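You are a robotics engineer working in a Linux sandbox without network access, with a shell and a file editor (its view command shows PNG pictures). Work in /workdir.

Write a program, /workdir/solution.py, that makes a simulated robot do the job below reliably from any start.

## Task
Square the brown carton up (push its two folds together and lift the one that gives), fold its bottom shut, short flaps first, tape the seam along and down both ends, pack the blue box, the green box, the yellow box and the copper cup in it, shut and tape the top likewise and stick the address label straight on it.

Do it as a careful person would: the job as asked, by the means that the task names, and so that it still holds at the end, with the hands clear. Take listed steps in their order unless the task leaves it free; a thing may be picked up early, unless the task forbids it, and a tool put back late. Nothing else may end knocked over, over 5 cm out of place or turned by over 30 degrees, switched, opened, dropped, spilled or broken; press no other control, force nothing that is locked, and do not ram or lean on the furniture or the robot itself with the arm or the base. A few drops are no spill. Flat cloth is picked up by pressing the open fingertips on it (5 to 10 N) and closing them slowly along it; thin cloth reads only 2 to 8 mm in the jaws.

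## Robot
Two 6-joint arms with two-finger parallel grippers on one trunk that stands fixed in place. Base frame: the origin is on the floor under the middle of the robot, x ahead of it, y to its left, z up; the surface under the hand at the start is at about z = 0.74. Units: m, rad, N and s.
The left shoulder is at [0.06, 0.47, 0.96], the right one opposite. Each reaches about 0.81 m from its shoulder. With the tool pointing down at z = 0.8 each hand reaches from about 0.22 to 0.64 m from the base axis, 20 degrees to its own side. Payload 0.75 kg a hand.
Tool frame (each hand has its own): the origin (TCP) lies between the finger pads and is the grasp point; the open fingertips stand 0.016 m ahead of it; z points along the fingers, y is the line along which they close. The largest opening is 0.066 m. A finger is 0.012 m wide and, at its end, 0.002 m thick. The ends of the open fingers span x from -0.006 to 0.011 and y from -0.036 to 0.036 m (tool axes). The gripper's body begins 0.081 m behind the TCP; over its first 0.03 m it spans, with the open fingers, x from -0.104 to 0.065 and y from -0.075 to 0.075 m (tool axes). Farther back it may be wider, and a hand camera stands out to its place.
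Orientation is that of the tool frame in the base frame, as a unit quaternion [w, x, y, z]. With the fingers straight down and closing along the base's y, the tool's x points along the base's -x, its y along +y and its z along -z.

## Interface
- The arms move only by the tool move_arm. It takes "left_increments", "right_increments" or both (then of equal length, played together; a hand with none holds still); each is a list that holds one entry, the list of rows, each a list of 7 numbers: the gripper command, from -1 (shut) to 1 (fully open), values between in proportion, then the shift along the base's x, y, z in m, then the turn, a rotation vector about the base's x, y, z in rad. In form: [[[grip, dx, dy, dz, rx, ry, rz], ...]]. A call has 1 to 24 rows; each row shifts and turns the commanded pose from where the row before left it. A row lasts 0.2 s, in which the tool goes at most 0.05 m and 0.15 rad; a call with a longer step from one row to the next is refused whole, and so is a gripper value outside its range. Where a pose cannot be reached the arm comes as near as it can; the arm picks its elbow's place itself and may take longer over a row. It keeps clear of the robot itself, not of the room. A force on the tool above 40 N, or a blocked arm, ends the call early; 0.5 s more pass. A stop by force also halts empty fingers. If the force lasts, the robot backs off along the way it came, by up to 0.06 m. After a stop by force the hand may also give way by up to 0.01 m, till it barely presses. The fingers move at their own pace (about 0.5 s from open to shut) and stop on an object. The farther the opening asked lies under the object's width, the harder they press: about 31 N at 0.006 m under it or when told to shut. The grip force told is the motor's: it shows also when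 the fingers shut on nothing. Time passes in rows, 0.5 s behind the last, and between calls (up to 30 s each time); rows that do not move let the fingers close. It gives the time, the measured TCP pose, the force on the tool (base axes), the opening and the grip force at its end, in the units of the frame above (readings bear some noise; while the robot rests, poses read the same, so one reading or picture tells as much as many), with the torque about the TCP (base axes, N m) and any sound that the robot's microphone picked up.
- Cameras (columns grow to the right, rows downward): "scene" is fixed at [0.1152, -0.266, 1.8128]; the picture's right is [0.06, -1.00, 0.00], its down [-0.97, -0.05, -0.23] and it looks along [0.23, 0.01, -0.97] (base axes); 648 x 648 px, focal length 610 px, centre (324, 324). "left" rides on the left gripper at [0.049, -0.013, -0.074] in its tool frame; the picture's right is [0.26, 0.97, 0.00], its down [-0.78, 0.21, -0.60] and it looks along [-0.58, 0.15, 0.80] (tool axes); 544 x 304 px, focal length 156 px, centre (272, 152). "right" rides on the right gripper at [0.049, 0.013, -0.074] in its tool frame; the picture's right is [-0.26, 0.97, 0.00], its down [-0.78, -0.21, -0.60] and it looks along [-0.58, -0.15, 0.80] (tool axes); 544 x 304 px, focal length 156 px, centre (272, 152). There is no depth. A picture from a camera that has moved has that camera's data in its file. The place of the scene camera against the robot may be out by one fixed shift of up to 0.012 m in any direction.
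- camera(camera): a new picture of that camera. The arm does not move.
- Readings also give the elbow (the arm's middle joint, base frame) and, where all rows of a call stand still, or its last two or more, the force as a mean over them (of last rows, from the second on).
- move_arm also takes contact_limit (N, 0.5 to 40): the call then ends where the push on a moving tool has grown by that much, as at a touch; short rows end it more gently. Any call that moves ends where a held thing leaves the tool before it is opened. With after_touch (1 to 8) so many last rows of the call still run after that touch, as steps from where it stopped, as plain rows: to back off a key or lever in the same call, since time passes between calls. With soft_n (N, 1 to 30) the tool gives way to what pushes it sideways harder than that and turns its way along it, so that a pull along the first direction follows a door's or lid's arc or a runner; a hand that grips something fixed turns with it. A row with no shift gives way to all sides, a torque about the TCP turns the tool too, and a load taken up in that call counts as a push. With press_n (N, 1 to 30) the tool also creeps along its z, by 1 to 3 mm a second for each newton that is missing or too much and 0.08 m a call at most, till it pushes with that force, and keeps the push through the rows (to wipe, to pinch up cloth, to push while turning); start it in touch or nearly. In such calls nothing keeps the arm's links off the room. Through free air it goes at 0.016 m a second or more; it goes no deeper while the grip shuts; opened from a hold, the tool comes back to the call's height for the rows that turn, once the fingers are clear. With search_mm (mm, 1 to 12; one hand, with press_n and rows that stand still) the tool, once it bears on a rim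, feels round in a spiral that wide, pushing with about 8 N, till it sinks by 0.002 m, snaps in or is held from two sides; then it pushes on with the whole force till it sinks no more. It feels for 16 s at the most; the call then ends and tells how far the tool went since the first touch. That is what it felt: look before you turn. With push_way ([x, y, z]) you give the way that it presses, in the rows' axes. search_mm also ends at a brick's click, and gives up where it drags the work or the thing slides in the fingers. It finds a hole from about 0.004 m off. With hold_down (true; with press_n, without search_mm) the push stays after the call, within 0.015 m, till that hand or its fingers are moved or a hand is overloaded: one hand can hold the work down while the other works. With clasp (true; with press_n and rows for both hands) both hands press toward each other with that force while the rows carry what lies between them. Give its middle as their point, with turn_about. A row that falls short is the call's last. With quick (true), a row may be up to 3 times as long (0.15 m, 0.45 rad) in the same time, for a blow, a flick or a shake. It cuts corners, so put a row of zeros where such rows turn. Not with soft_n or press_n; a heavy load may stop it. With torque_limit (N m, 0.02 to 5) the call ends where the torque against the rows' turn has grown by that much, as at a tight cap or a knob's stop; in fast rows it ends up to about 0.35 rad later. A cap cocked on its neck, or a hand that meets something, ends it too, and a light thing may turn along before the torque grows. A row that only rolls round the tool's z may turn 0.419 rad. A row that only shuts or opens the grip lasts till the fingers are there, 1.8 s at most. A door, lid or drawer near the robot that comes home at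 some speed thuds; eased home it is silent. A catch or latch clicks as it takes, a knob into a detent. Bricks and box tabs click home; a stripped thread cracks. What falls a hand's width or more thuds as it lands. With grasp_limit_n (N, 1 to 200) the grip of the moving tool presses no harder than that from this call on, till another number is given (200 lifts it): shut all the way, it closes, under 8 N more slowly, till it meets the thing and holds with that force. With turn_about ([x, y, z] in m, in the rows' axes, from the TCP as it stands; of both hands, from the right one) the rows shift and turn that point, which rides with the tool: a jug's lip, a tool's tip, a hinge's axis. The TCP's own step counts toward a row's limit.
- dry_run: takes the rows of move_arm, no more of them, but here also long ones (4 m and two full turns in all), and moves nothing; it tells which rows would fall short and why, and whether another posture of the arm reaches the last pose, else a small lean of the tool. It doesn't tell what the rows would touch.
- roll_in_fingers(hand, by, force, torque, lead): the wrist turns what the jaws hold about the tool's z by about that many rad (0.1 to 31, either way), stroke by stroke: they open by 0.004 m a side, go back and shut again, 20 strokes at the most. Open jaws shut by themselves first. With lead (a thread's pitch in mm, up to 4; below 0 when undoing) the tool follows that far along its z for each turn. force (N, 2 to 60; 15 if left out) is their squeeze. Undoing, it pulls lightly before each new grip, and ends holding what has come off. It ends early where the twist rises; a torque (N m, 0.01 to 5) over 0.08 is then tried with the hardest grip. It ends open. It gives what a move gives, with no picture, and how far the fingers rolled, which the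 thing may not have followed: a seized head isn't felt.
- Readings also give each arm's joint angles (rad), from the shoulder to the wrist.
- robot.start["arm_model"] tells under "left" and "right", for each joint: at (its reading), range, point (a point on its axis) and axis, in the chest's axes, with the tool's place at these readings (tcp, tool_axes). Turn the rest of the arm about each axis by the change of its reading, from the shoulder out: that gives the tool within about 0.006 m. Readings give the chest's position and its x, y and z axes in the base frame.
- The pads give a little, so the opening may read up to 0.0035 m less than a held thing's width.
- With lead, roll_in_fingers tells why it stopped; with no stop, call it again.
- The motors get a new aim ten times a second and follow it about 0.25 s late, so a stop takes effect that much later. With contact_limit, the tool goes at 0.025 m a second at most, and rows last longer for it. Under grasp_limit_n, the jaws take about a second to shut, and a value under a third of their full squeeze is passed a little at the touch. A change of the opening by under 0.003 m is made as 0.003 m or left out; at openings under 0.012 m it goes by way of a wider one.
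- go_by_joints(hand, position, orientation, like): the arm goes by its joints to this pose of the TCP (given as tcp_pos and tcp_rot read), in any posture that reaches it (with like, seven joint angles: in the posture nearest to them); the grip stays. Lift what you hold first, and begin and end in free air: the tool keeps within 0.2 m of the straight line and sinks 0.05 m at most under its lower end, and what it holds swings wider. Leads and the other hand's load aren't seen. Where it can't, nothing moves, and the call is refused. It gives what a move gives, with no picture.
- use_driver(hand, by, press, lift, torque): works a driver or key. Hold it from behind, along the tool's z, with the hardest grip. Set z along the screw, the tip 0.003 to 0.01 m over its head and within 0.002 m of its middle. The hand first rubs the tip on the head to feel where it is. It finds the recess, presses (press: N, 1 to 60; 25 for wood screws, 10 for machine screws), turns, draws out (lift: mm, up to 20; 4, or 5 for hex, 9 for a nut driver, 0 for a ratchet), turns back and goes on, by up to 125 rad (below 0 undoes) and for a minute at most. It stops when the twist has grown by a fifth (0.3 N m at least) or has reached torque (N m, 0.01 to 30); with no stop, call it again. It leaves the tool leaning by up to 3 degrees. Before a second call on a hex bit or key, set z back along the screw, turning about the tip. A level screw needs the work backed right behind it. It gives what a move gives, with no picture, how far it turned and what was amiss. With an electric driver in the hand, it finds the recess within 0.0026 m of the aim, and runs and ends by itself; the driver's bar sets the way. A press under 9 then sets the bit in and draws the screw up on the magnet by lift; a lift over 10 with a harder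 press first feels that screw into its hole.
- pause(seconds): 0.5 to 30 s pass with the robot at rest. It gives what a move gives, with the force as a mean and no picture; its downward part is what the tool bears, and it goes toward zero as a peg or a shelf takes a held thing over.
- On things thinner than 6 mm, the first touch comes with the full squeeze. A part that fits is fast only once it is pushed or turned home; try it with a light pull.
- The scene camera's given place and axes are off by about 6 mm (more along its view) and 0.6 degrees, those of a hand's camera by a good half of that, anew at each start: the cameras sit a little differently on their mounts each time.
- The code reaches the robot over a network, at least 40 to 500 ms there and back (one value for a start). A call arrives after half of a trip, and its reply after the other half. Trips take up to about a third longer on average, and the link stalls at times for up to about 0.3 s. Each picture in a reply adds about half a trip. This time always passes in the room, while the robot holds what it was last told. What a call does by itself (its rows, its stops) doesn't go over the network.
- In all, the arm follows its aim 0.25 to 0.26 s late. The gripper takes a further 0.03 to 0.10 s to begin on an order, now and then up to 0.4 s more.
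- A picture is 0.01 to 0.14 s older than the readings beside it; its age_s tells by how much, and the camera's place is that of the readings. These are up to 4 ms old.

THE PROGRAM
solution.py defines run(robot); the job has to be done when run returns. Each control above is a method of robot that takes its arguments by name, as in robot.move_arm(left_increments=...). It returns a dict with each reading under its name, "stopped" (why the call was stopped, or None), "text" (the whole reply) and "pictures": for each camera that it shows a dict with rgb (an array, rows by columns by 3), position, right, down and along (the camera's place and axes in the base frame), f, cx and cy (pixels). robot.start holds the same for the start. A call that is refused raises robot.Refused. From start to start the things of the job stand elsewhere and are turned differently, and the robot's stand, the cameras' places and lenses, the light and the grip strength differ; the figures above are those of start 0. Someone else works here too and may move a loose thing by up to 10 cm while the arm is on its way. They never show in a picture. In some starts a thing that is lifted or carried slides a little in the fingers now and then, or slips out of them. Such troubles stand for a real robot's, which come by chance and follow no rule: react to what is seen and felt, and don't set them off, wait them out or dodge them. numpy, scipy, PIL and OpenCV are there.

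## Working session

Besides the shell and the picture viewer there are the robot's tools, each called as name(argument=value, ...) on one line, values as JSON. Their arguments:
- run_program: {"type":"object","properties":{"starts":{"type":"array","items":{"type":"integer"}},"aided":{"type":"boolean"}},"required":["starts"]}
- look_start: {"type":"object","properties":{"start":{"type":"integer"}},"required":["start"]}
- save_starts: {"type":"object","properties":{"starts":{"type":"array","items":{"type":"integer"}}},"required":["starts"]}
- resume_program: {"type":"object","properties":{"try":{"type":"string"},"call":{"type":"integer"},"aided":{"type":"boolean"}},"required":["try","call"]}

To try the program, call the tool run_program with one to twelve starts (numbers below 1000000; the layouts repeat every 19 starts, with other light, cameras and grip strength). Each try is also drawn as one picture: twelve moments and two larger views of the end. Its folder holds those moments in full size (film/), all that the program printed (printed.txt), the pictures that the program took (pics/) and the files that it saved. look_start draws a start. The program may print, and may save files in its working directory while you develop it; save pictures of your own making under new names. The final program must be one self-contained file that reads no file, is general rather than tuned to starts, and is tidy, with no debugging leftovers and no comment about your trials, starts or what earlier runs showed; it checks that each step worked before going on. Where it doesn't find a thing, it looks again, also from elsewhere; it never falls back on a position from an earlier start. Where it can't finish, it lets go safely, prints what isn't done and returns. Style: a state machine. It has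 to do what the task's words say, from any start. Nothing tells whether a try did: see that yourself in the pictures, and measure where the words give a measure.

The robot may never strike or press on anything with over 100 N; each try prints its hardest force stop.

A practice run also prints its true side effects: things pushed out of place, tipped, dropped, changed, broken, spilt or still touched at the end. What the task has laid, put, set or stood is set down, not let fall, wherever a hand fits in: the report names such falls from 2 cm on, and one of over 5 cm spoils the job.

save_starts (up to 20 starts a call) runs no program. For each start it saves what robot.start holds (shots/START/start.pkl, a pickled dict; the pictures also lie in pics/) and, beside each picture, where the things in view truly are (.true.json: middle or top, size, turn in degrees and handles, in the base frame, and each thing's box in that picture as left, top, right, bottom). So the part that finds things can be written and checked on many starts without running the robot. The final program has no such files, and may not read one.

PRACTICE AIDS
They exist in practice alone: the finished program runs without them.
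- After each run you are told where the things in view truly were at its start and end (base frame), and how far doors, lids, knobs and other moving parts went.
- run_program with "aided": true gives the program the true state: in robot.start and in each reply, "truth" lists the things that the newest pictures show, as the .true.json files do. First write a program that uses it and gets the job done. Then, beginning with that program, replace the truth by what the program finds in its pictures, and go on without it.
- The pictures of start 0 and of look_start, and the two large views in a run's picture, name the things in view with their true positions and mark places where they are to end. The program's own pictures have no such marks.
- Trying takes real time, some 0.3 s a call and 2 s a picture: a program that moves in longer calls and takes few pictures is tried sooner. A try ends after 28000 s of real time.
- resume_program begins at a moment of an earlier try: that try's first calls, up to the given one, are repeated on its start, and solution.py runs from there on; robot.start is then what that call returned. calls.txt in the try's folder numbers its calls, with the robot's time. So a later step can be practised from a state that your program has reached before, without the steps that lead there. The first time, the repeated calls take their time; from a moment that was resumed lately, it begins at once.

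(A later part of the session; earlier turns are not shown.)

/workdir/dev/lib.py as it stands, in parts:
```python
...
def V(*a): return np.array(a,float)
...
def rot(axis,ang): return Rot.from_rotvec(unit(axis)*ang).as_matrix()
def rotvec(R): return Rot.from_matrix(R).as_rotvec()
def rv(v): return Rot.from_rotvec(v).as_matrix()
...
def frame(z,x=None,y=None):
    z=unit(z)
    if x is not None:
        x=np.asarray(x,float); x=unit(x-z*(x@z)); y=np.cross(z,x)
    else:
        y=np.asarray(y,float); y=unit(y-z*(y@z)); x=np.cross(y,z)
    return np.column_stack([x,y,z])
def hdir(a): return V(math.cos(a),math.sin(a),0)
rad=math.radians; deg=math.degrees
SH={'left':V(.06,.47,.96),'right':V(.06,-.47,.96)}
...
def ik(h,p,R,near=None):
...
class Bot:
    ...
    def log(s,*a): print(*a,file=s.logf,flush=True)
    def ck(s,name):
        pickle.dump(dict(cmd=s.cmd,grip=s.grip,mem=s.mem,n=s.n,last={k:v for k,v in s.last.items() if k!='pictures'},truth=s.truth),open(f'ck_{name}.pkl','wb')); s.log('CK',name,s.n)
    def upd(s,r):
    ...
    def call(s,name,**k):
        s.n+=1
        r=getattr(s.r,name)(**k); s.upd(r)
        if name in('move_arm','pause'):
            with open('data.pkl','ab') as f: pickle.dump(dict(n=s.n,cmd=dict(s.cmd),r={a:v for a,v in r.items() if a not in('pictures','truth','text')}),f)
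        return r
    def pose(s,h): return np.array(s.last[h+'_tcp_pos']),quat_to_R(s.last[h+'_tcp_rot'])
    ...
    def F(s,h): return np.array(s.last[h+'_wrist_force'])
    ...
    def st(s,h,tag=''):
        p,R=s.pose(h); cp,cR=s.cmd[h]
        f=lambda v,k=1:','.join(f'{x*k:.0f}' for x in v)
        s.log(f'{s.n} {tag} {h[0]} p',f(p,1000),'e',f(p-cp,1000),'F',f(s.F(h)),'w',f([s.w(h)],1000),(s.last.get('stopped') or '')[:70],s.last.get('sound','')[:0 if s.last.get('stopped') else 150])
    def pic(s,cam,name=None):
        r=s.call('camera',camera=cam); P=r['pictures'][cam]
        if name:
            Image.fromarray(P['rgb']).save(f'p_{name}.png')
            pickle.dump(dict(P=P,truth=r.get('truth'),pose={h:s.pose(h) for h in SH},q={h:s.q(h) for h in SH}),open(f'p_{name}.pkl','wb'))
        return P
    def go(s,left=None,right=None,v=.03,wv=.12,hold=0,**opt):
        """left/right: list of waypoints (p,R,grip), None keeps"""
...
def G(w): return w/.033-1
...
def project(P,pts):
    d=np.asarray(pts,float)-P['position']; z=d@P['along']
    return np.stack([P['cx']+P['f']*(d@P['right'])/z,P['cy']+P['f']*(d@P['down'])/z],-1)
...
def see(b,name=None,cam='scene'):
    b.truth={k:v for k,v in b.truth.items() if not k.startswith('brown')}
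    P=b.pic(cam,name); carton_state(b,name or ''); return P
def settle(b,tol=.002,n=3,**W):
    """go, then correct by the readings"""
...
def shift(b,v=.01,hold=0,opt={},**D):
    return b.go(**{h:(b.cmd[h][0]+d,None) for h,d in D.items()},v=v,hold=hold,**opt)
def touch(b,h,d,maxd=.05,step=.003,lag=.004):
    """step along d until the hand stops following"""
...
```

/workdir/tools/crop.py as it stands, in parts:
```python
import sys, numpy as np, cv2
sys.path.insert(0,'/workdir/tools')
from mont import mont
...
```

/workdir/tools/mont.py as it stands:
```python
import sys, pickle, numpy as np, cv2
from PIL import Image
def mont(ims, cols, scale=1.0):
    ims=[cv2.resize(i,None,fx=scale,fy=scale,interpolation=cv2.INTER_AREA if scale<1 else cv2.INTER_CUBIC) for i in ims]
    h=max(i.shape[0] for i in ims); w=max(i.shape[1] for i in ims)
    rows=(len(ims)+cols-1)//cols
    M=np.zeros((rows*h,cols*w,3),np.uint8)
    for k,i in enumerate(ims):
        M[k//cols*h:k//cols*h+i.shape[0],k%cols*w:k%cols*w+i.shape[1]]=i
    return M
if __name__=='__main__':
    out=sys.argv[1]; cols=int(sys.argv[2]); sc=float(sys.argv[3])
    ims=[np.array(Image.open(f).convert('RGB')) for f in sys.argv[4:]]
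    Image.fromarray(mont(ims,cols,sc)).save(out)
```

```bash
cd /workdir; cd $(ls -d runs/* | tail -1); cut -c1-150 log.txt | sed -E 's/([0-9]\.[0-9]{4})[0-9]+/\1/g'; python3 ../../tools/mont.py ../../view/a.png 3 .7 p_{f5,c50,d}.png
```

```text
0 L -12.5410 0.7436 [-3.9  5.   0.5] R 4.1919 0.7502 [ 3.4  1.  -3.9]
1 L -8.6888 0.7421 [-7.4 10.2  3.9] R -0.2136 0.7511 [-0.2 -0.5  0.5]
2 L -3.6733 0.7414 [-3.2  3.5 -0.8] R -4.0452 0.7488 [-3.1 -2.5  3.5]
3 L -3.3871 0.7431 [-7.2 10.1  1.4] R -7.2289 0.7485 [-3.9 -2.7  5. ]
4 L -1.0575 0.7435 [-4.7 12.6  7.1] R -5.9244 0.7473 [-0.9 -6.4 -1.9]
5 L 0.4629 0.7435 [-7.4 15.6 11.5] R -4.5203 0.7479 [ -0.4 -11.8  -5.6]
6 L 1.7459 0.7432 [-14.2  27.5  13.8] R -3.3671 0.7485 [ -2.5 -14.2  -3.1]
7 L 2.2489 0.7432 [-15.7  31.4  13.5] R -2.5334 0.7488 [ -2.6 -19.3  -2. ]
34 a c[0.407, -0.073, 0.742] yaw-86.0 tilt0 fbf=0 ftf=0 kbf=0 ktf=0 kw=178 lbf=0 ltf=0 lw=2
R -2.3284 0.7490 [  1.9 -18.   -6.1] None
36 f0 c[0.408, -0.073, 0.742] yaw-86.0 tilt0 fbf=0 ftf=0 kbf=0 ktf=0 kw=178 lbf=0 ltf=0 lw=2
R -2.2658 0.7533 [ -0.3 -17.7  -6.5] None
38 f1 c[0.408, -0.073, 0.744] yaw-86.0 tilt1 fbf=0 ftf=0 kbf=0 ktf=0 kw=178 lbf=0 ltf=0 lw=2
R -2.4492 0.7586 [  0.2 -17.9  -6.3] None
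40 f2 c[0.408, -0.074, 0.745] yaw-86.0 tilt2 fbf=0 ftf=0 kbf=0 ktf=0 kw=178 lbf=0 ltf=0 lw=2
R -2.5036 0.7643 [  0.5 -17.2  -6. ] None
42 f3 c[0.408, -0.074, 0.747] yaw-86.0 tilt3 fbf=0 ftf=0 kbf=0 ktf=0 kw=178 lbf=0 ltf=0 lw=2
R -2.5875 0.7682 [  0.3 -17.   -6.7] None
44 f4 c[0.408, -0.074, 0.748] yaw-86.0 tilt3 fbf=0 ftf=0 kbf=0 ktf=0 kw=178 lbf=0 ltf=0 lw=2
R -3.1492 0.7742 [  0.5 -16.8  -6.4] None
46 f5 c[0.409, -0.074, 0.75] yaw-86.0 tilt4 fbf=0 ftf=0 kbf=0 ktf=0 kw=178 lbf=0 ltf=0 lw=2
50  c[0.411, -0.074, 0.742] yaw-85.0 tilt0 fbf=0 ftf=0 kbf=0 ktf=0 kw=178 lbf=0 ltf=0 lw=2
CK a 50
60  l p 414,-67,770 e 4,-3,14 F -4,6,7 w 33  
65  r p 310,-274,771 e 0,0,0 F -1,-0,1 w 66  
66  r p 330,-276,770 e -2,-4,-0 F -5,-3,3 w 66  
67 b c[0.411, -0.075, 0.742] yaw-85.0 tilt0 fbf=0 ftf=0 kbf=0 ktf=0 kw=178 lbf=0 ltf=0 lw=2
68  r p 331,-277,770 e -4,-6,-8 F -2,-0,-4 w 66  
69 c10 c[0.411, -0.076, 0.742] yaw-85.0 tilt0 fbf=0 ftf=0 kbf=0 ktf=0 kw=178 lbf=0 ltf=0 lw=2
70  r p 332,-277,778 e -6,-6,-11 F -1,-0,-7 w 66  
71 c20 c[0.411, -0.076, 0.742] yaw-85.0 tilt0 fbf=0 ftf=0 kbf=-2 ktf=0 kw=178 lbf=0 ltf=0 lw=2
72  r p 341,-276,794 e -5,-5,-11 F -2,0,-6 w 66  
73 c35 c[0.413, -0.076, 0.742] yaw-84.0 tilt0 fbf=0 ftf=0 kbf=-1 ktf=0 kw=178 lbf=0 ltf=0 lw=2
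74  r p 353,-272,805 e -5,-3,-12 F -0,-1,-6 w 66  
75 c50 c[0.413, -0.076, 0.742] yaw-84.0 tilt0 fbf=0 ftf=0 kbf=-1 ktf=0 kw=178 lbf=0 ltf=0 lw=2
76  r p 366,-272,814 e -6,-4,-13 F -1,-0,-6 w 66  
77 c65 c[0.413, -0.076, 0.742] yaw-84.0 tilt0 fbf=0 ftf=0 kbf=-1 ktf=0 kw=178 lbf=0 ltf=0 lw=2
80 d c[0.409, -0.071, 0.742] yaw-84.0 tilt0 fbf=0 ftf=0 kbf=-1 ktf=0 kw=178 lbf=0 ltf=0 lw=2
CK b 81
```

View /workdir/view/a.png

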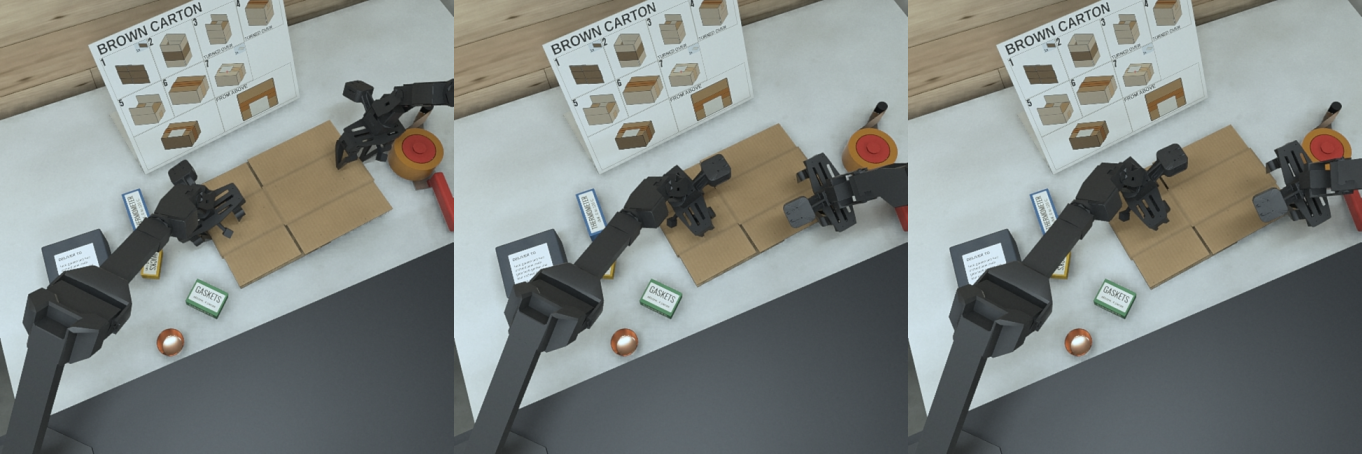

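```bash
cd /workdir
cat >> dev/lib.py <<'E'
def flat_geo(b):
    c=b.truth['brown carton']; u=hdir(rad(c['yaw'])); v=np.cross(Z,u); C=np.array(c['centre']); C[2]=.74
    return u,v,C-u*.11,C+u*.26
def tipof(b,h,t): p,R=b.pose(h); return p+R@t
E
cat > solution.py <<'E'
import sys; sys.path.insert(0,'/workdir/dev')
from lib import *
def run(robot):
    b=Bot(robot)
    u,v,LF,RF=flat_geo(b)
    RL=frame(u*.5-Z*.87,x=-u); p=LF+u*.145+Z*.06
    b.go(left=(p,RL,0)); shift(b,left=-Z*.025); touch(b,'left',-Z); shift(b,left=-Z*.005); b.st('left')
    t=rad(20); RR=frame(-u*math.sin(t)-Z*math.cos(t),x=-v); tr=V(0,-.033,.016)
    H=RF-v*.05+Z*.009; r=.058
    E=RF-v*(.05+r)
    b.go(right=(E+u*.012+Z*.08-RR@tr,RR,1)); settle(b,right=(E+u*.012+Z*.003-RR@tr,RR,1)); b.st('right')
    shift(b,right=-u*.024); b.st('right'); see(b,'b'); b.log(tipof(b,'right',tr)-E)
    p0=b.cmd['right'][0]
    for a in (10,20,35,50,65):
        b.go(right=(p0+(v*(1-math.cos(rad(a)))+Z*math.sin(rad(a)))*r+Z*.006,RR@rot(Y,0)),v=.01); b.st('right'); see(b,f'c{a}')
    shift(b,right=u*.04); shift(b,right=Z*.06,left=Z*.08); see(b,'d'); b.pic('right','dr')
    b.ck('b')
    b.call('pause',seconds=10); see(b,'e')
E
```

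```text
(no output)
```

run_program(starts=[6], aided=true)

```text
start 6: the program ran to its end; ended at 39 s after 29 calls; force stops 1, the hardest at 40 N; side effects: none; picture: runs/009_start6/film.png
truly, at the start (base frame, m): brown carton middle [0.404, -0.076, 0.742], turned -85.0 degrees; blue box middle [0.508, 0.161, 0.756], turned -2.0 degrees; brown carton inside top [0.359, -0.08, 0.818], turned -85.0 degrees; green box middle [0.279, 0.096, 0.754], turned -139.0 degrees; yellow box middle [0.394, 0.172, 0.752], turned 152.0 degrees; copper cup middle [0.222, 0.193, 0.761], turned -90.0 degrees; address label middle [0.4, 0.306, 0.815], turned -93.0 degrees; brown carton left bottom flap middle [0.316, -0.048, 0.748], turned to 0.0 degrees (shut 90.0, open 0.0); brown carton front bottom flap middle [0.315, -0.084, 0.742], turned to 0.0 degrees (shut 90.0, open 0.0); brown carton left wall middle [0.401, -0.041, 0.748], turned to 2.0 degrees (shut 90.0, open 0.0); label feeder middle [0.426, 0.305, 0.777], turned -93.0 degrees; brown carton back bottom flap middle [0.328, -0.233, 0.751], turned to 0.0 degrees (shut 90.0, open 0.0); brown carton back wall middle [0.416, -0.225, 0.751], turned to 178.0 degrees (shut 90.0, open 0.0); brown carton left top flap middle [0.486, -0.034, 0.748], turned to 0.0 degrees (shut 90.0, open 0.0); brown carton front top flap middle [0.492, -0.069, 0.742], turned to 0.0 degrees (shut 90.0, open 0.0); brown carton back top flap middle [0.505, -0.218, 0.751], turned to 0.0 degrees (shut 90.0, open 0.0)
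truly, at the end (base frame, m): brown carton middle [0.404, -0.078, 0.742], turned -85.0 degrees; blue box middle [0.508, 0.161, 0.756], turned -2.0 degrees; brown carton inside top [0.36, -0.082, 0.818], turned -85.0 degrees; green box middle [0.279, 0.096, 0.754], turned -139.0 degrees; yellow box middle [0.394, 0.172, 0.752], turned 152.0 degrees; copper cup middle [0.222, 0.193, 0.761], turned -90.0 degrees; address label middle [0.4, 0.306, 0.815], turned -93.0 degrees; brown carton left wall middle [0.401, -0.043, 0.748], turned to 2.0 degrees (shut 90.0, open 0.0); brown carton front top flap middle [0.493, -0.07, 0.742], turned to 0.0 degrees (shut 90.0, open 0.0); brown carton front bottom flap middle [0.316, -0.085, 0.742], turned to 0.0 degrees (shut 90.0, open 0.0); red tape gun middle [0.375, -0.423, 0.769], turned 1.0 degrees; brown carton left top flap middle [0.486, -0.036, 0.748], turned to 0.0 degrees (shut 90.0, open 0.0); brown carton left bottom flap middle [0.317, -0.05, 0.748], turned to 0.0 degrees (shut 90.0, open 0.0); brown carton back wall middle [0.417, -0.227, 0.751], turned to 178.0 degrees (shut 90.0, open 0.0); brown carton right bottom flap middle [0.335, -0.269, 0.744], turned to -0.0 degrees (shut 90.0, open 0.0); brown carton back top flap middle [0.505, -0.22, 0.751], turned to 0.0 degrees (shut 90.0, open 0.0)
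truly, parts that move: brown carton left bottom flap turns from 90 (shut) to 0 (open) degrees: 0 at the start, 0 to 0 on the way, 0 at the end; brown carton front bottom flap turns from 90 (shut) to 0 (open) degrees: 0 at the start, 0 to 0 on the way, 0 at the end; brown carton left wall turns from 90 (shut) to 0 (open) degrees: 2 at the start, 2 to 2 on the way, 2 at the end; brown carton back bottom flap turns from 90 (shut) to 0 (open) degrees: 0 at the start, 0 to 0 on the way, 0 at the end; brown carton back wall turns from 90 (shut) to 0 (open) degrees: 178 at the start, 178 to 178 on the way, 178 at the end; brown carton left top flap turns from 90 (shut) to 0 (open) degrees: 0 at the start, 0 to 0 on the way, 0 at the end; brown carton front top flap turns from 90 (shut) to 0 (open) degrees: 0 at the start, 0 to 0 on the way, 0 at the end; brown carton back top flap turns from 90 (shut) to 0 (open) degrees: 0 at the start, 0 to 0 on the way, 0 at the end
```

```bash
cd /workdir; cd $(ls -d runs/* | tail -1); cut -c1-150 log.txt | sed -E 's/([0-9]\.[0-9]{4})[0-9]+/\1/g'; python3 ../../tools/mont.py ../../view/a.png 3 .7 p_{c50,d,dr}.png
```

```text
6  l p 408,-110,771 e 1,1,10 F -12,16,11 w 33  
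11  r p 317,-331,768 e 0,0,0 F -8,-4,4 w 66  
12  r p 320,-327,768 e 0,0,0 F -1,2,1 w 66 stopped in row 3 (right hand): the force on the tool passed its limit  
13 b c[0.405, -0.078, 0.742] yaw-85.0 tilt0 fbf=0 ftf=0 kbf=0 ktf=0 kw=178 lbf=0 ltf=0 lw=2
[ 0.0034 -0.0079  0.0023]
14  r p 315,-329,778 e -6,-2,-6 F -1,-1,-7 w 66  
15 c10 c[0.405, -0.078, 0.742] yaw-85.0 tilt0 fbf=0 ftf=0 kbf=0 ktf=0 kw=178 lbf=0 ltf=0 lw=2
16  r p 318,-330,787 e -6,-3,-7 F -1,1,-6 w 66  
17 c20 c[0.405, -0.078, 0.742] yaw-85.0 tilt0 fbf=0 ftf=0 kbf=0 ktf=0 kw=178 lbf=0 ltf=0 lw=2
18  r p 326,-330,801 e -4,-4,-7 F -1,0,-7 w 66  
19 c35 c[0.405, -0.078, 0.742] yaw-85.0 tilt0 fbf=0 ftf=0 kbf=0 ktf=0 kw=178 lbf=0 ltf=0 lw=2
20  r p 336,-328,811 e -5,-3,-8 F -1,1,-7 w 66  
21 c50 c[0.405, -0.078, 0.742] yaw-85.0 tilt0 fbf=0 ftf=0 kbf=0 ktf=0 kw=178 lbf=0 ltf=0 lw=2
22  r p 348,-327,820 e -6,-3,-7 F -1,1,-5 w 66  
23 c65 c[0.405, -0.078, 0.742] yaw-85.0 tilt0 fbf=0 ftf=0 kbf=0 ktf=0 kw=178 lbf=0 ltf=0 lw=2
26 d c[0.404, -0.078, 0.742] yaw-85.0 tilt0 fbf=0 ftf=0 kbf=0 ktf=0 kw=178 lbf=0 ltf=0 lw=2
CK b 27
29 e c[0.404, -0.078, 0.742] yaw-85.0 tilt0 fbf=0 ftf=0 ktf=0 kw=178 lbf=0 ltf=0 lw=2 rbf=-0
```

View /workdir/view/a.png

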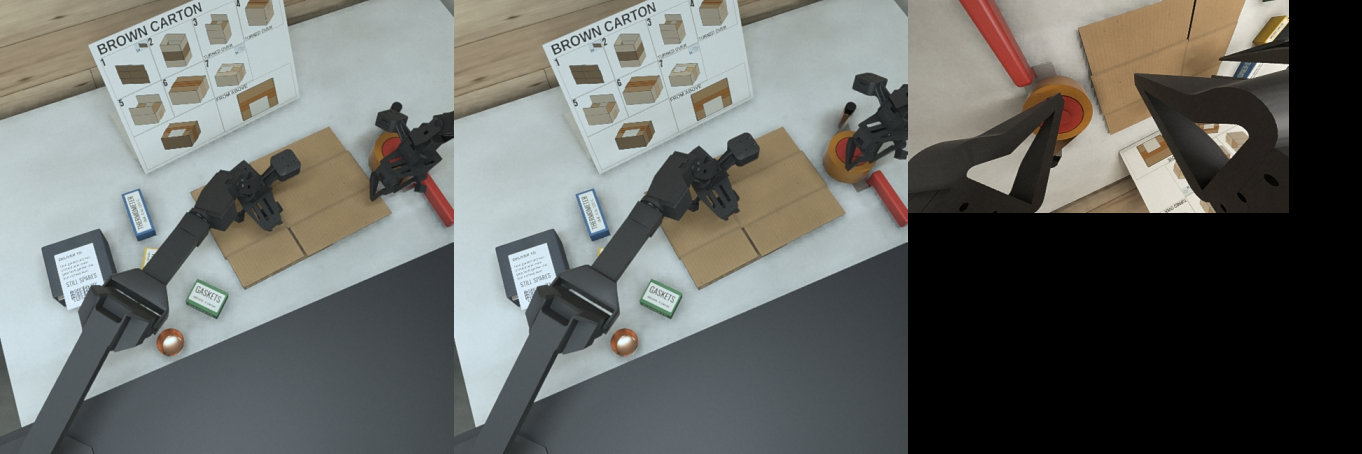

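```bash
cd /workdir
cat >> dev/lib.py <<'E'
def _init(b):
    if 'nom' not in b.mem:
        b.mem['nom']={h:b.cmd[h] for h in SH}; b.mem['lead']={h:(np.zeros(3),np.eye(3)) for h in SH}
def nom(b,h): _init(b); return b.mem['nom'][h]
def mv(b,left=None,right=None,fix=0,tol=.001,mask=None,**k):
    """move to nominal poses (+lead); then up to fix corrections. mask: direction left uncorrected"""
    _init(b); N=b.mem['nom']; Ld=b.mem['lead']; W={}
    for h,w in (('left',left),('right',right)):
        if w is None: continue
        w=w if isinstance(w,list) else [w]; W[h]=[]
        for a in w:
            a=list(a)+[None]*(3-len(a)); N[h]=(N[h][0] if a[0] is None else a[0],N[h][1] if a[1] is None else a[1])
            W[h].append((N[h][0]+Ld[h][0],Ld[h][1]@N[h][1],a[2]))
    r=b.go(**W,**k)
    if r['stopped']:
        for h in W: N[h]=b.pose(h); Ld[h]=(np.zeros(3),np.eye(3))
        return r
    for i in range(fix):
        bad={}
        for h in W:
            p,R=b.pose(h); e=N[h][0]-p; er=rotvec(N[h][1]@R.T)
            if mask is not None: e=e-mask*(e@mask)
            if np.linalg.norm(e)>tol or np.linalg.norm(er)>.02:
                l=Ld[h][0]+e; l*=min(1,.025/max(1e-9,np.linalg.norm(l)))
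                Ld[h]=(l,rv(er*(np.linalg.norm(er)>.012))@Ld[h][1]); bad[h]=(N[h][0]+Ld[h][0],Ld[h][1]@N[h][1])
        if not bad: break
        r=b.go(**bad,v=.01)
        if r['stopped']:
            for h in bad: N[h]=b.pose(h); Ld[h]=(np.zeros(3),np.eye(3))
            break
    return r
def by(b,fix=0,v=.01,left=None,right=None,**k):
    D={h:(nom(b,h)[0]+d,None) for h,d in (('left',left),('right',right)) if d is not None}
    return mv(b,fix=fix,v=v,**D,**k)
def st(b,h,tag=''):
    p,R=b.pose(h); f=lambda v,k=1:','.join(f'{x*k:.0f}' for x in v)
    b.log(f'{b.n} {tag} {h[0]} p',f(p,1000),'e',f(p-nom(b,h)[0],1000),'F',f(b.F(h)),'w',f([b.w(h)],1000),(b.last.get('stopped') or '')[:70],b.last.get('sound','')[:0 if b.last.get('stopped') else 150])
E
cat > solution.py <<'E'
import sys; sys.path.insert(0,'/workdir/dev')
from lib import *
def run(robot):
    b=Bot(robot)
    u,v,LF,RF=flat_geo(b)
    RL=frame(u*.5-Z*.87,x=-u); p=LF+u*.145+Z*.06
    mv(b,left=(p,RL,0)); by(b,left=-Z*.022,fix=2); by(b,left=-Z*.016); st(b,'left')
    t=rad(25); RR=frame(-u*math.sin(t)-Z*math.cos(t),x=-v); tr=V(0,-.033,.016)
    r=.058
    E=RF-v*(.05+r)
    mv(b,right=(E+u*.008+Z*.08-RR@tr,RR,1)); by(b,right=-Z*.06,fix=2); by(b,right=-Z*.0155,fix=3); st(b,'right')
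    for i in range(4):
        by(b,right=-u*.005,fix=2,mask=u); st(b,'right')
    see(b,'b')
    p0=nom(b,'right')[0]
    for a in (10,20,35,50,65):
        mv(b,right=(p0+(v*(1-math.cos(rad(a)))+Z*math.sin(rad(a)))*r,RR),v=.01,fix=1,mask=u); st(b,'right'); see(b,f'c{a}')
    by(b,right=u*.04); by(b,right=Z*.06,left=Z*.08); see(b,'d'); b.pic('right','dr')
    b.ck('b')
    b.call('pause',seconds=10); see(b,'e')
E
```

```text
(no output)
```

run_program(starts=[6], aided=true)

```text
start 6: the program ran to its end; ended at 47 s after 39 calls; force stops 0; side effects: none; picture: runs/010_start6/film.png
truly, at the start (base frame, m): brown carton middle [0.404, -0.076, 0.742], turned -85.0 degrees; blue box middle [0.508, 0.161, 0.756], turned -2.0 degrees; brown carton inside top [0.359, -0.08, 0.818], turned -85.0 degrees; green box middle [0.279, 0.096, 0.754], turned -139.0 degrees; yellow box middle [0.394, 0.172, 0.752], turned 152.0 degrees; copper cup middle [0.222, 0.193, 0.761], turned -90.0 degrees; address label middle [0.4, 0.306, 0.815], turned -93.0 degrees; brown carton left bottom flap middle [0.316, -0.048, 0.748], turned to 0.0 degrees (shut 90.0, open 0.0); brown carton front bottom flap middle [0.315, -0.084, 0.742], turned to 0.0 degrees (shut 90.0, open 0.0); brown carton left wall middle [0.401, -0.041, 0.748], turned to 2.0 degrees (shut 90.0, open 0.0); label feeder middle [0.426, 0.305, 0.777], turned -93.0 degrees; brown carton back bottom flap middle [0.328, -0.233, 0.751], turned to 0.0 degrees (shut 90.0, open 0.0); brown carton back wall middle [0.416, -0.225, 0.751], turned to 178.0 degrees (shut 90.0, open 0.0); brown carton left top flap middle [0.486, -0.034, 0.748], turned to 0.0 degrees (shut 90.0, open 0.0);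 brown carton front top flap middle [0.492, -0.069, 0.742], turned to 0.0 degrees (shut 90.0, open 0.0); brown carton back top flap middle [0.505, -0.218, 0.751], turned to 0.0 degrees (shut 90.0, open 0.0)
truly, at the end (base frame, m): brown carton middle [0.402, -0.071, 0.742], turned -86.0 degrees; blue box middle [0.508, 0.161, 0.756], turned -2.0 degrees; brown carton inside top [0.358, -0.074, 0.818], turned -86.0 degrees; green box middle [0.279, 0.096, 0.754], turned -139.0 degrees; yellow box middle [0.394, 0.172, 0.752], turned 152.0 degrees; copper cup middle [0.222, 0.193, 0.761], turned -90.0 degrees; address label middle [0.4, 0.306, 0.815], turned -93.0 degrees; brown carton left wall middle [0.4, -0.036, 0.748], turned to 2.0 degrees (shut 90.0, open 0.0); brown carton front top flap middle [0.491, -0.065, 0.743], turned to 1.2 degrees (shut 90.0, open 0.0); brown carton front bottom flap middle [0.314, -0.076, 0.742], turned to 0.0 degrees (shut 90.0, open 0.0); brown carton left top flap middle [0.485, -0.03, 0.749], turned to -1.0 degrees (shut 90.0, open 0.0); brown carton left bottom flap middle [0.315, -0.041, 0.748], turned to 0.0 degrees (shut 90.0, open 0.0); brown carton back wall middle [0.412, -0.22, 0.751], turned to 178.0 degrees (shut 90.0, open 0.0); red tape gun middle [0.375, -0.423, 0.769], turned 1.0 degrees; brown carton back top flap middle [0.501, -0.214, 0.751], turned to -0.2 degrees (shut 90.0, open 0.0); brown carton back bottom flap middle [0.323, -0.226, 0.751], turned to 0.0 degrees (shut 90.0, open 0.0)
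truly, parts that move: brown carton left bottom flap turns from 90 (shut) to 0 (open) degrees: 0 at the start, 0 to 0 on the way, 0 at the end; brown carton front bottom flap turns from 90 (shut) to 0 (open) degrees: 0 at the start, 0 to 0 on the way, 0 at the end; brown carton left wall turns from 90 (shut) to 0 (open) degrees: 2 at the start, 2 to 2 on the way, 2 at the end; brown carton back bottom flap turns from 90 (shut) to 0 (open) degrees: 0 at the start, -4.9 to 0 on the way, 0 at the end; brown carton back wall turns from 90 (shut) to 0 (open) degrees: 178 at the start, 178 to 178 on the way, 178 at the end; brown carton left top flap turns from 90 (shut) to 0 (open) degrees: 0 at the start, -1 to 0 on the way, -1 at the end; brown carton front top flap turns from 90 (shut) to 0 (open) degrees: 0 at the start, 0 to 1.3 on the way, 1.2 at the end; brown carton back top flap turns from 90 (shut) to 0 (open) degrees: 0 at the start, -0.2 to 0 on the way, -0.2 at the end
```

```bash
cd /workdir; cd $(ls -d runs/* | tail -1); cut -c1-150 log.txt | sed -E 's/([0-9]\.[0-9]{4})[0-9]+/\1/g'; python3 ../../tools/mont.py ../../view/a.png 3 .7 p_{c50,d,dr}.png
```

```text
4  l p 409,-113,771 e 2,-2,9 F 7,-6,10 w 33  
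12  r p 319,-329,772 e 1,0,-1 F 1,-1,1 w 66  
13  r p 317,-324,772 e -0,-0,-1 F 1,-1,1 w 66  
14  r p 317,-320,772 e -0,-1,-1 F -0,-1,3 w 66  
17  r p 317,-316,773 e 1,-2,-0 F -7,-2,2 w 66  
18  r p 316,-314,773 e 0,-4,-0 F -5,-8,2 w 66  
19 b c[0.406, -0.077, 0.742] yaw-86.0 tilt0 fbf=0 ftf=0 kbf=-0 ktf=0 kw=178 lbf=0 ltf=0 lw=2
21  r p 315,-314,781 e -2,-4,-2 F 2,-2,-12 w 66  
22 c10 c[0.406, -0.076, 0.742] yaw-86.0 tilt1 fbf=0 ftf=1 kbf=-5 ktf=-0 kw=178 lbf=0 ltf=-0 lw=2
24  r p 321,-311,796 e 2,-2,4 F 0,-1,-4 w 66  
25 c20 c[0.407, -0.076, 0.742] yaw-87.0 tilt0 fbf=-0 ftf=1 kbf=0 ktf=-0 kw=178 lbf=0 ltf=-1 lw=2
27  r p 327,-311,807 e 1,-2,1 F -1,0,-6 w 66  
28 c35 c[0.407, -0.076, 0.742] yaw-87.0 tilt0 fbf=-0 ftf=1 kbf=0 ktf=-0 kw=178 lbf=0 ltf=-1 lw=2
29  r p 338,-309,818 e 1,-1,0 F -1,1,-6 w 66  
30 c50 c[0.407, -0.076, 0.742] yaw-87.0 tilt0 fbf=-0 ftf=1 kbf=0 ktf=-0 kw=178 lbf=0 ltf=-1 lw=2
32  r p 353,-307,828 e 4,-1,3 F 6,2,-0 w 66  
33 c65 c[0.407, -0.076, 0.742] yaw-87.0 tilt0 fbf=-0 ftf=1 kbf=0 ktf=-0 kw=178 lbf=0 ltf=-1 lw=2
36 d c[0.402, -0.071, 0.742] yaw-86.0 tilt0 fbf=0 ftf=1 kbf=0 ktf=-0 kw=178 lbf=0 ltf=-1 lw=2
CK b 37
39 e c[0.402, -0.071, 0.742] yaw-86.0 tilt0 fbf=0 ftf=1 kbf=0 ktf=-0 kw=178 lbf=0 ltf=-1 lw=2
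```

View /workdir/view/a.png

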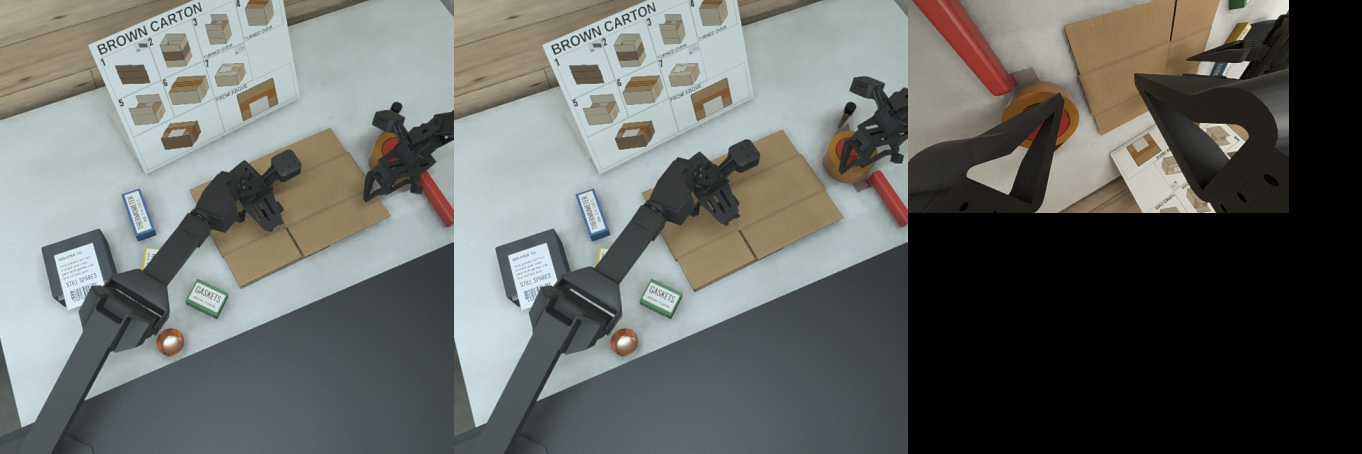

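```bash
cd /workdir
cat >> dev/lib.py <<'E'
import cv2
def topview(P,z,x0=.05,x1=.8,y0=-.75,y1=.5,res=.002):
    xs=np.arange(x1,x0,-res); ys=np.arange(y1,y0,-res)
    g=np.stack([*np.meshgrid(xs,ys,indexing='ij'),np.full((len(xs),len(ys)),z)],-1)
    uv=project(P,g).astype(np.float32)-.5
    return cv2.remap(P['rgb'],uv[...,0],uv[...,1],cv2.INTER_LINEAR)
E
cat > /tmp/f.py <<'E'
import sys; sys.path.insert(0,'/workdir/dev'); sys.path.insert(0,'/workdir/tools')
from lib import *
from mont import mont
ims=[]
for s in range(19):
    P=pickle.load(open(f'/workdir/shots/{s}/start.pkl','rb'))['pictures']['scene']
    im=topview(P,.74,res=.003).copy()
    for x in (.2,.4,.6): cv2.line(im,(0,int((.8-x)/.003)),(im.shape[1],int((.8-x)/.003)),(255,0,255),1)
    for y in (-.4,0,.4): cv2.line(im,(int((.5-y)/.003),0),(int((.5-y)/.003),im.shape[0]),(255,0,255),1)
    cv2.putText(im,str(s),(5,240),0,.8,(255,255,0),2); ims.append(im)
Image.fromarray(mont(ims,4)).save('/workdir/view/a.png')
E
python3 /tmp/f.py
```

```text
(no output)
```

View /workdir/view/a.png

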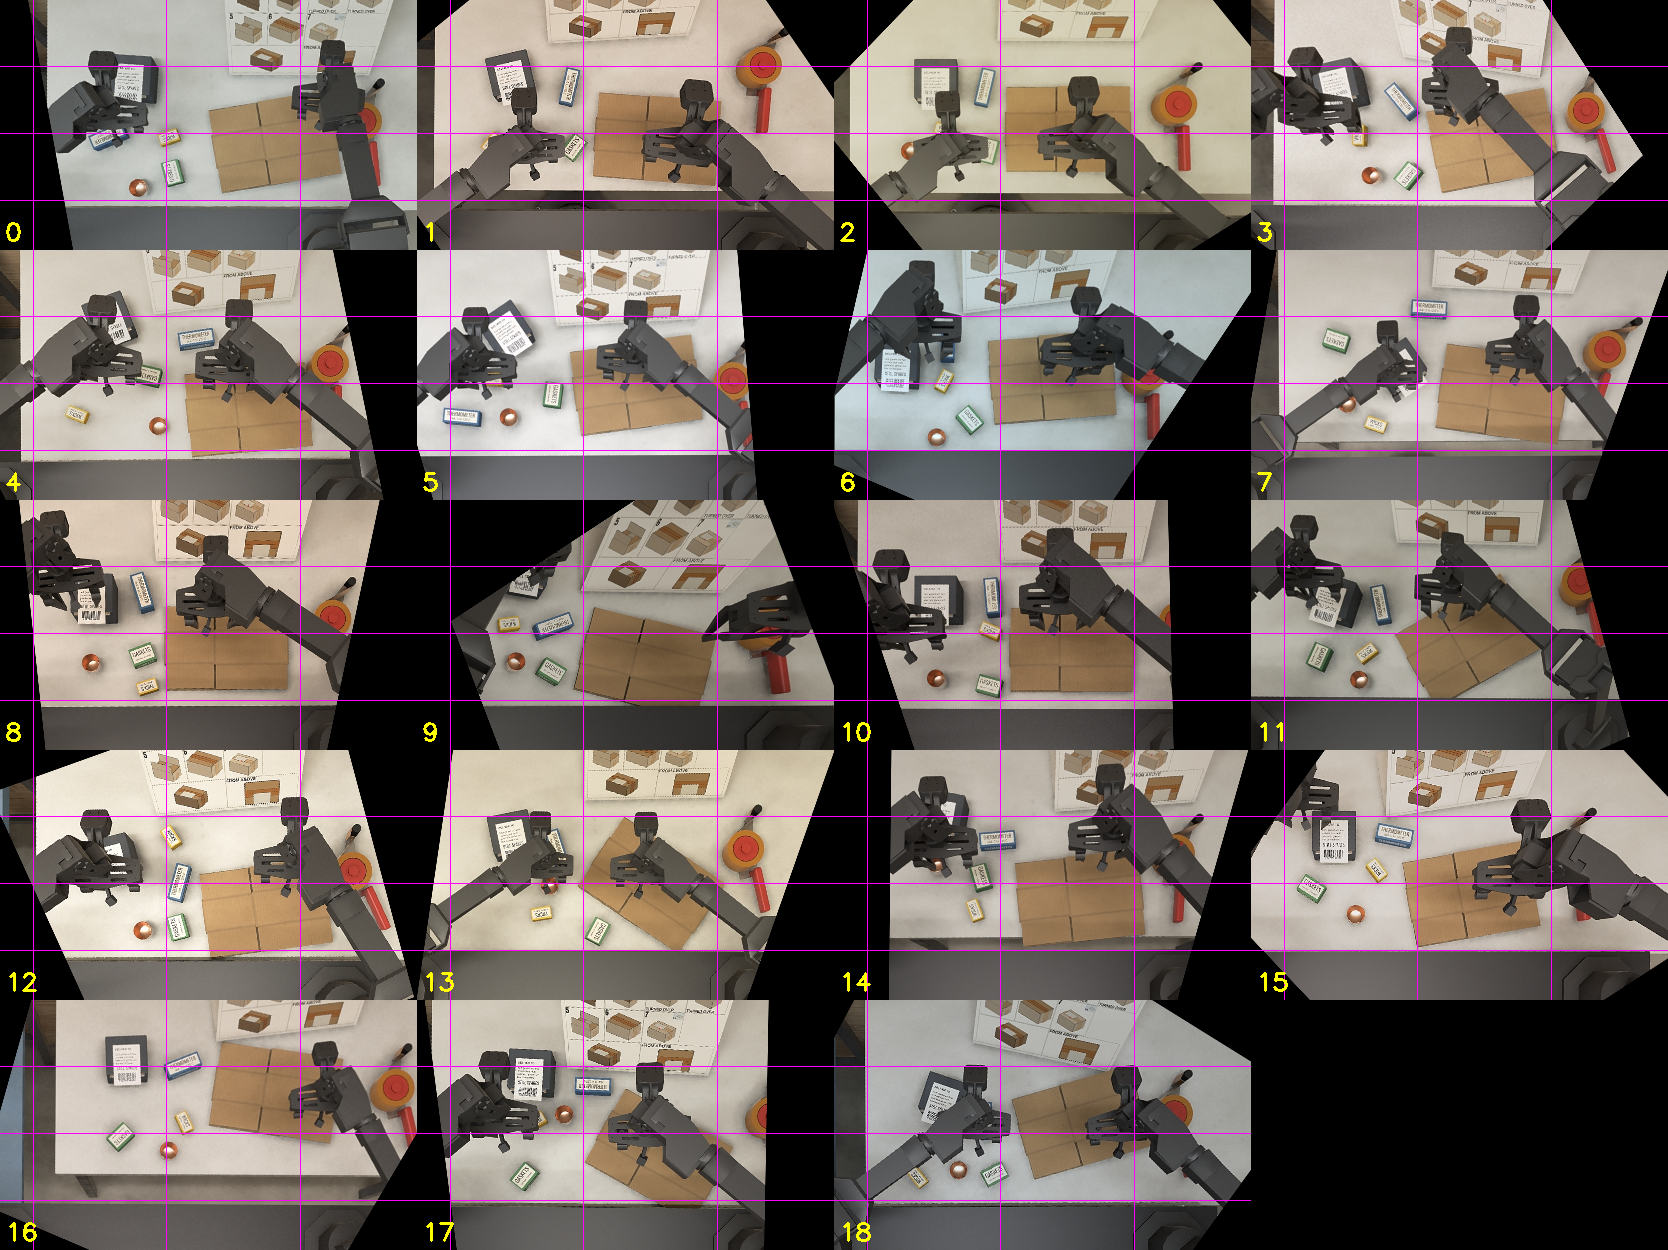

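```bash
cd /workdir
cat > solution.py <<'E'
import sys; sys.path.insert(0,'/workdir/dev')
from lib import *
def run(robot):
    b=Bot(robot)
    u,v,LF,RF=flat_geo(b)
    R=frame(-Z,y=-u); p=LF+u*.2+Z*.06
    mv(b,right=(p,R,1)); by(b,right=-Z*.026,fix=2); by(b,right=-Z*.012); st(b,'right')
    by(b,right=X*.09,v=.02); st(b,'right'); by(b,right=Z*.08,v=.03); see(b)
    u,v,LF,RF=flat_geo(b)
    RL=frame(u*.7-Z*.7,x=-u); p=LF+u*.10+Z*.06
    mv(b,left=(p,RL,-1)); by(b,left=-Z*.022,fix=2); by(b,left=-Z*.02); st(b,'left')
    t=rad(52); RR=frame(v*math.sin(t)-Z*math.cos(t),x=u); tr=V(0,.033*np.sign(RR[:,1]@-v),.016)
    E=LF+u*.19-v*.125
    b.log(ik('right',E-RR@tr,RR))
    mv(b,right=(E-v*.02+Z*.08-RR@tr,RR,1)); by(b,right=-Z*.06,fix=2); by(b,right=-Z*.013,fix=3,tol=.0006); st(b,'right'); b.log(tipof(b,'right',tr)-E)
    b.ck('a')
    for i in range(12):
        by(b,right=v*.005,fix=2,mask=v,tol=.0006); st(b,'right'); b.log(tipof(b,'right',tr)-E)
        if i>3 and i%2: see(b); b.pic('right',f'w{i}')
    see(b,'b'); b.ck('b')
    by(b,left=Z*.05); see(b,'c')
    for i in range(4):
        by(b,right=Z*.012+v*.003); st(b,'right'); see(b,f'd{i}')
E
```

```text
(no output)
```

run_program(starts=[2], aided=true)

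```text
start 2: the program ran to its end; ended at 79 s after 67 calls; force stops 0; side effects: spares carton back bottom is still touched; picture: runs/011_start2/film.png
truly, at the start (base frame, m): brown carton middle [0.42, -0.125, 0.742], turned -90.0 degrees; blue box middle [0.539, 0.047, 0.756], turned -13.0 degrees; brown carton inside top [0.375, -0.125, 0.818], turned -90.0 degrees; green box middle [0.354, 0.036, 0.754], turned -15.0 degrees; yellow box middle [0.414, 0.164, 0.752], turned -107.0 degrees; copper cup middle [0.351, 0.262, 0.761], turned -135.0 degrees; address label middle [0.52, 0.185, 0.815], turned -90.0 degrees; brown carton left bottom flap middle [0.335, -0.09, 0.748], turned to 0.0 degrees (shut 90.0, open 0.0); brown carton front bottom flap middle [0.331, -0.125, 0.742], turned to 0.0 degrees (shut 90.0, open 0.0); label feeder middle [0.546, 0.185, 0.777], turned -90.0 degrees; brown carton left wall middle [0.42, -0.09, 0.748], turned to 2.0 degrees (shut 90.0, open 0.0); brown carton back bottom flap middle [0.331, -0.275, 0.751], turned to 0.0 degrees (shut 90.0, open 0.0); brown carton left top flap middle [0.505, -0.09, 0.748], turned to 0.0 degrees (shut 90.0, open 0.0); brown carton back wall middle [0.42, -0.275, 0.751], turned to 178.0 degrees (shut 90.0, open 0.0); brown carton front top flap middle [0.509, -0.125, 0.742], turned to 0.0 degrees (shut 90.0, open 0.0); brown carton back top flap middle [0.509, -0.275, 0.751], turned to 0.0 degrees (shut 90.0, open 0.0)
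truly, at the end (base frame, m): brown carton middle [0.545, -0.115, 0.757], turned -88.0 degrees; blue box middle [0.539, 0.047, 0.756], turned -13.0 degrees; brown carton inside top [0.511, -0.116, 0.839], turned -88.0 degrees; green box middle [0.354, 0.036, 0.754], turned -15.0 degrees; yellow box middle [0.414, 0.164, 0.752], turned -107.0 degrees; copper cup middle [0.351, 0.262, 0.761], turned -135.0 degrees; address label middle [0.52, 0.185, 0.815], turned -90.0 degrees; brown carton left bottom flap middle [0.46, -0.083, 0.774], turned to 0.0 degrees (shut 90.0, open 0.0); brown carton front bottom flap middle [0.457, -0.119, 0.768], turned to -0.0 degrees (shut 90.0, open 0.0); brown carton back bottom flap middle [0.464, -0.268, 0.778], turned to -0.3 degrees (shut 90.0, open 0.0); brown carton left wall middle [0.545, -0.08, 0.764], turned to 2.0 degrees (shut 90.0, open 0.0); brown carton right bottom flap middle [0.469, -0.303, 0.77], turned to -0.0 degrees (shut 90.0, open 0.0); brown carton back wall middle [0.552, -0.265, 0.766], turned to 178.0 degrees (shut 90.0, open 0.0); brown carton left top flap middle [0.629, -0.077, 0.753], turned to 0.0 degrees (shut 90.0, open 0.0); brown carton front top flap middle [0.633, -0.111, 0.746], turned to 0.3 degrees (shut 90.0, open 0.0); brown carton back top flap middle [0.641, -0.261, 0.755], turned to 0.0 degrees (shut 90.0, open 0.0)
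truly, parts that move: brown carton left bottom flap turns from 90 (shut) to 0 (open) degrees: 0 at the start, 0 to 0 on the way, 0 at the end; brown carton front bottom flap turns from 90 (shut) to 0 (open) degrees: 0 at the start, 0 to 0 on the way, -0 at the end; brown carton left wall turns from 90 (shut) to 0 (open) degrees: 2 at the start, 2 to 2.1 on the way, 2 at the end; brown carton back bottom flap turns from 90 (shut) to 0 (open) degrees: 0 at the start, -0.3 to 0 on the way, -0.3 at the end; brown carton left top flap turns from 90 (shut) to 0 (open) degrees: 0 at the start, 0 to 0 on the way, 0 at the end; brown carton back wall turns from 90 (shut) to 0 (open) degrees: 178 at the start, 177.9 to 178 on the way, 178 at the end; brown carton front top flap turns from 90 (shut) to 0 (open) degrees: 0 at the start, 0 to 0.3 on the way, 0.3 at the end; brown carton back top flap turns from 90 (shut) to 0 (open) degrees: 0 at the start, 0 to 0 on the way, 0 at the end
```

```bash
cd /workdir; cd $(ls -d runs/* | tail -1); cut -c1-150 log.txt | sed -E 's/([0-9]\.[0-9]{4})[0-9]+/\1/g'; python3 ../../tools/mont.py ../../view/a.png 3 .7 p_{b,d3,w5,w11}.png
```

```text
5  r p 421,-215,768 e 1,0,6 F -10,-8,14 w 66  
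6  r p 509,-207,768 e -1,8,6 F -14,-6,12 w 66  
8  c[0.507, -0.118, 0.742] yaw-90.0 tilt0 fbf=0 ftf=0 kbf=0 ktf=0 kw=178 lbf=0 ltf=0 lw=2
13  l p 487,-85,796 e -20,23,38 F -0,1,1 w 0  left hand out of reach, approached as far as the arm can: row 1 (row 1: joint 2 at its end (1 is at the 
[ 1.0066  0.5775  2.1952  1.3194 -0.7581 -2.0299]
21  r p 370,-198,781 e -0,-1,-1 F -2,-4,2 w 66  
[-0.0201 -0.0008  0.0055]
CK a 21
24  r p 376,-197,783 e 2,1,0 F 0,0,1 w 66  
[-0.0131  0.0009  0.0073]
27  r p 380,-198,783 e 1,0,1 F -3,-4,5 w 66  
[-0.009  -0.0002  0.0075]
30  r p 385,-197,782 e -0,1,-1 F -1,0,2 w 66  
[-0.0048  0.001   0.0062]
31  r p 388,-198,782 e -1,0,-0 F -4,-5,4 w 66  
[-0.0012  0.0002  0.0066]
32  r p 393,-198,782 e -1,0,-0 F -5,-6,6 w 66  
[0.0038 0.     0.0065]
33  r p 398,-198,783 e -1,-0,-0 F -6,-5,4 w 66  
[ 0.0089 -0.0001  0.0067]
34  c[0.514, -0.117, 0.742] yaw-90.0 tilt0 fbf=0 ftf=0 kbf=-0 ktf=0 kw=178 lbf=0 ltf=0 lw=2
38  r p 405,-198,782 e -0,-0,-1 F -4,-4,4 w 66  
[ 0.0151 -0.0004  0.0062]
40  r p 409,-198,783 e -0,0,0 F -5,-4,3 w 66  
[ 0.0197 -0.0002  0.0073]
41  c[0.524, -0.116, 0.742] yaw-89.0 tilt0 fbf=0 ftf=0 kbf=-0 ktf=0 kw=178 lbf=0 ltf=0 lw=2 rbf=-0
45  r p 415,-197,784 e 0,1,1 F -3,-1,3 w 66  
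[0.0256 0.0012 0.0079]
47  r p 419,-198,783 e -1,-0,-0 F -5,-5,4 w 66  
[ 0.0292 -0.0003  0.0067]
48  c[0.532, -0.116, 0.742] yaw-89.0 tilt0 fbf=0 ftf=0 kbf=-0 ktf=0 kw=178 lbf=0 ltf=0 lw=2 rbf=-0
51  r p 424,-198,783 e -1,0,-0 F -6,-5,5 w 66  
[0.0339 0.     0.0069]
54  r p 430,-198,783 e 0,1,-0 F -2,0,3 w 66  
[0.0404 0.0004 0.0068]
55  c[0.543, -0.114, 0.742] yaw-89.0 tilt0 fbf=0 ftf=0 kbf=-0 ktf=0 kw=178 lbf=0 ltf=0 lw=2 rbf=-0
57 b c[0.543, -0.114, 0.742] yaw-89.0 tilt0 fbf=0 ftf=0 kbf=-0 ktf=0 kw=178 lbf=0 ltf=0 lw=2 rbf=-0
CK b 57
59 c c[0.543, -0.115, 0.742] yaw-88.0 tilt0 fbf=0 ftf=0 kbf=-0 ktf=0 kw=178 lbf=0 ltf=0 lw=2 rbf=-0
60  r p 430,-202,782 e -3,-4,-13 F 3,4,-8 w 66  
61 d0 c[0.541, -0.115, 0.742] yaw-88.0 tilt0 fbf=-0 ftf=0 kbf=-0 ktf=0 kw=178 lbf=0 ltf=0 lw=2 rbf=-0
62  r p 432,-204,789 e -3,-6,-18 F -1,1,-8 w 66  
63 d1 c[0.542, -0.116, 0.745] yaw-88.0 tilt2 fbf=-0 ftf=0 kbf=-0 ktf=0 kw=178 lbf=0 ltf=0 lw=2 rbf=-0
64  r p 435,-203,802 e -4,-5,-17 F -3,0,-7 w 66  
65 d2 c[0.544, -0.115, 0.752] yaw-88.0 tilt5 fbf=-0 ftf=0 kbf=-0 ktf=0 kw=178 lbf=0 ltf=0 lw=2 rbf=-0
66  r p 437,-202,813 e -5,-5,-18 F -2,0,-7 w 66  
67 d3 c[0.545, -0.115, 0.757] yaw-88.0 tilt7 fbf=-0 ftf=0 kbf=-0 ktf=0 kw=178 lbf=0 ltf=0 lw=2 rbf=-0
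```

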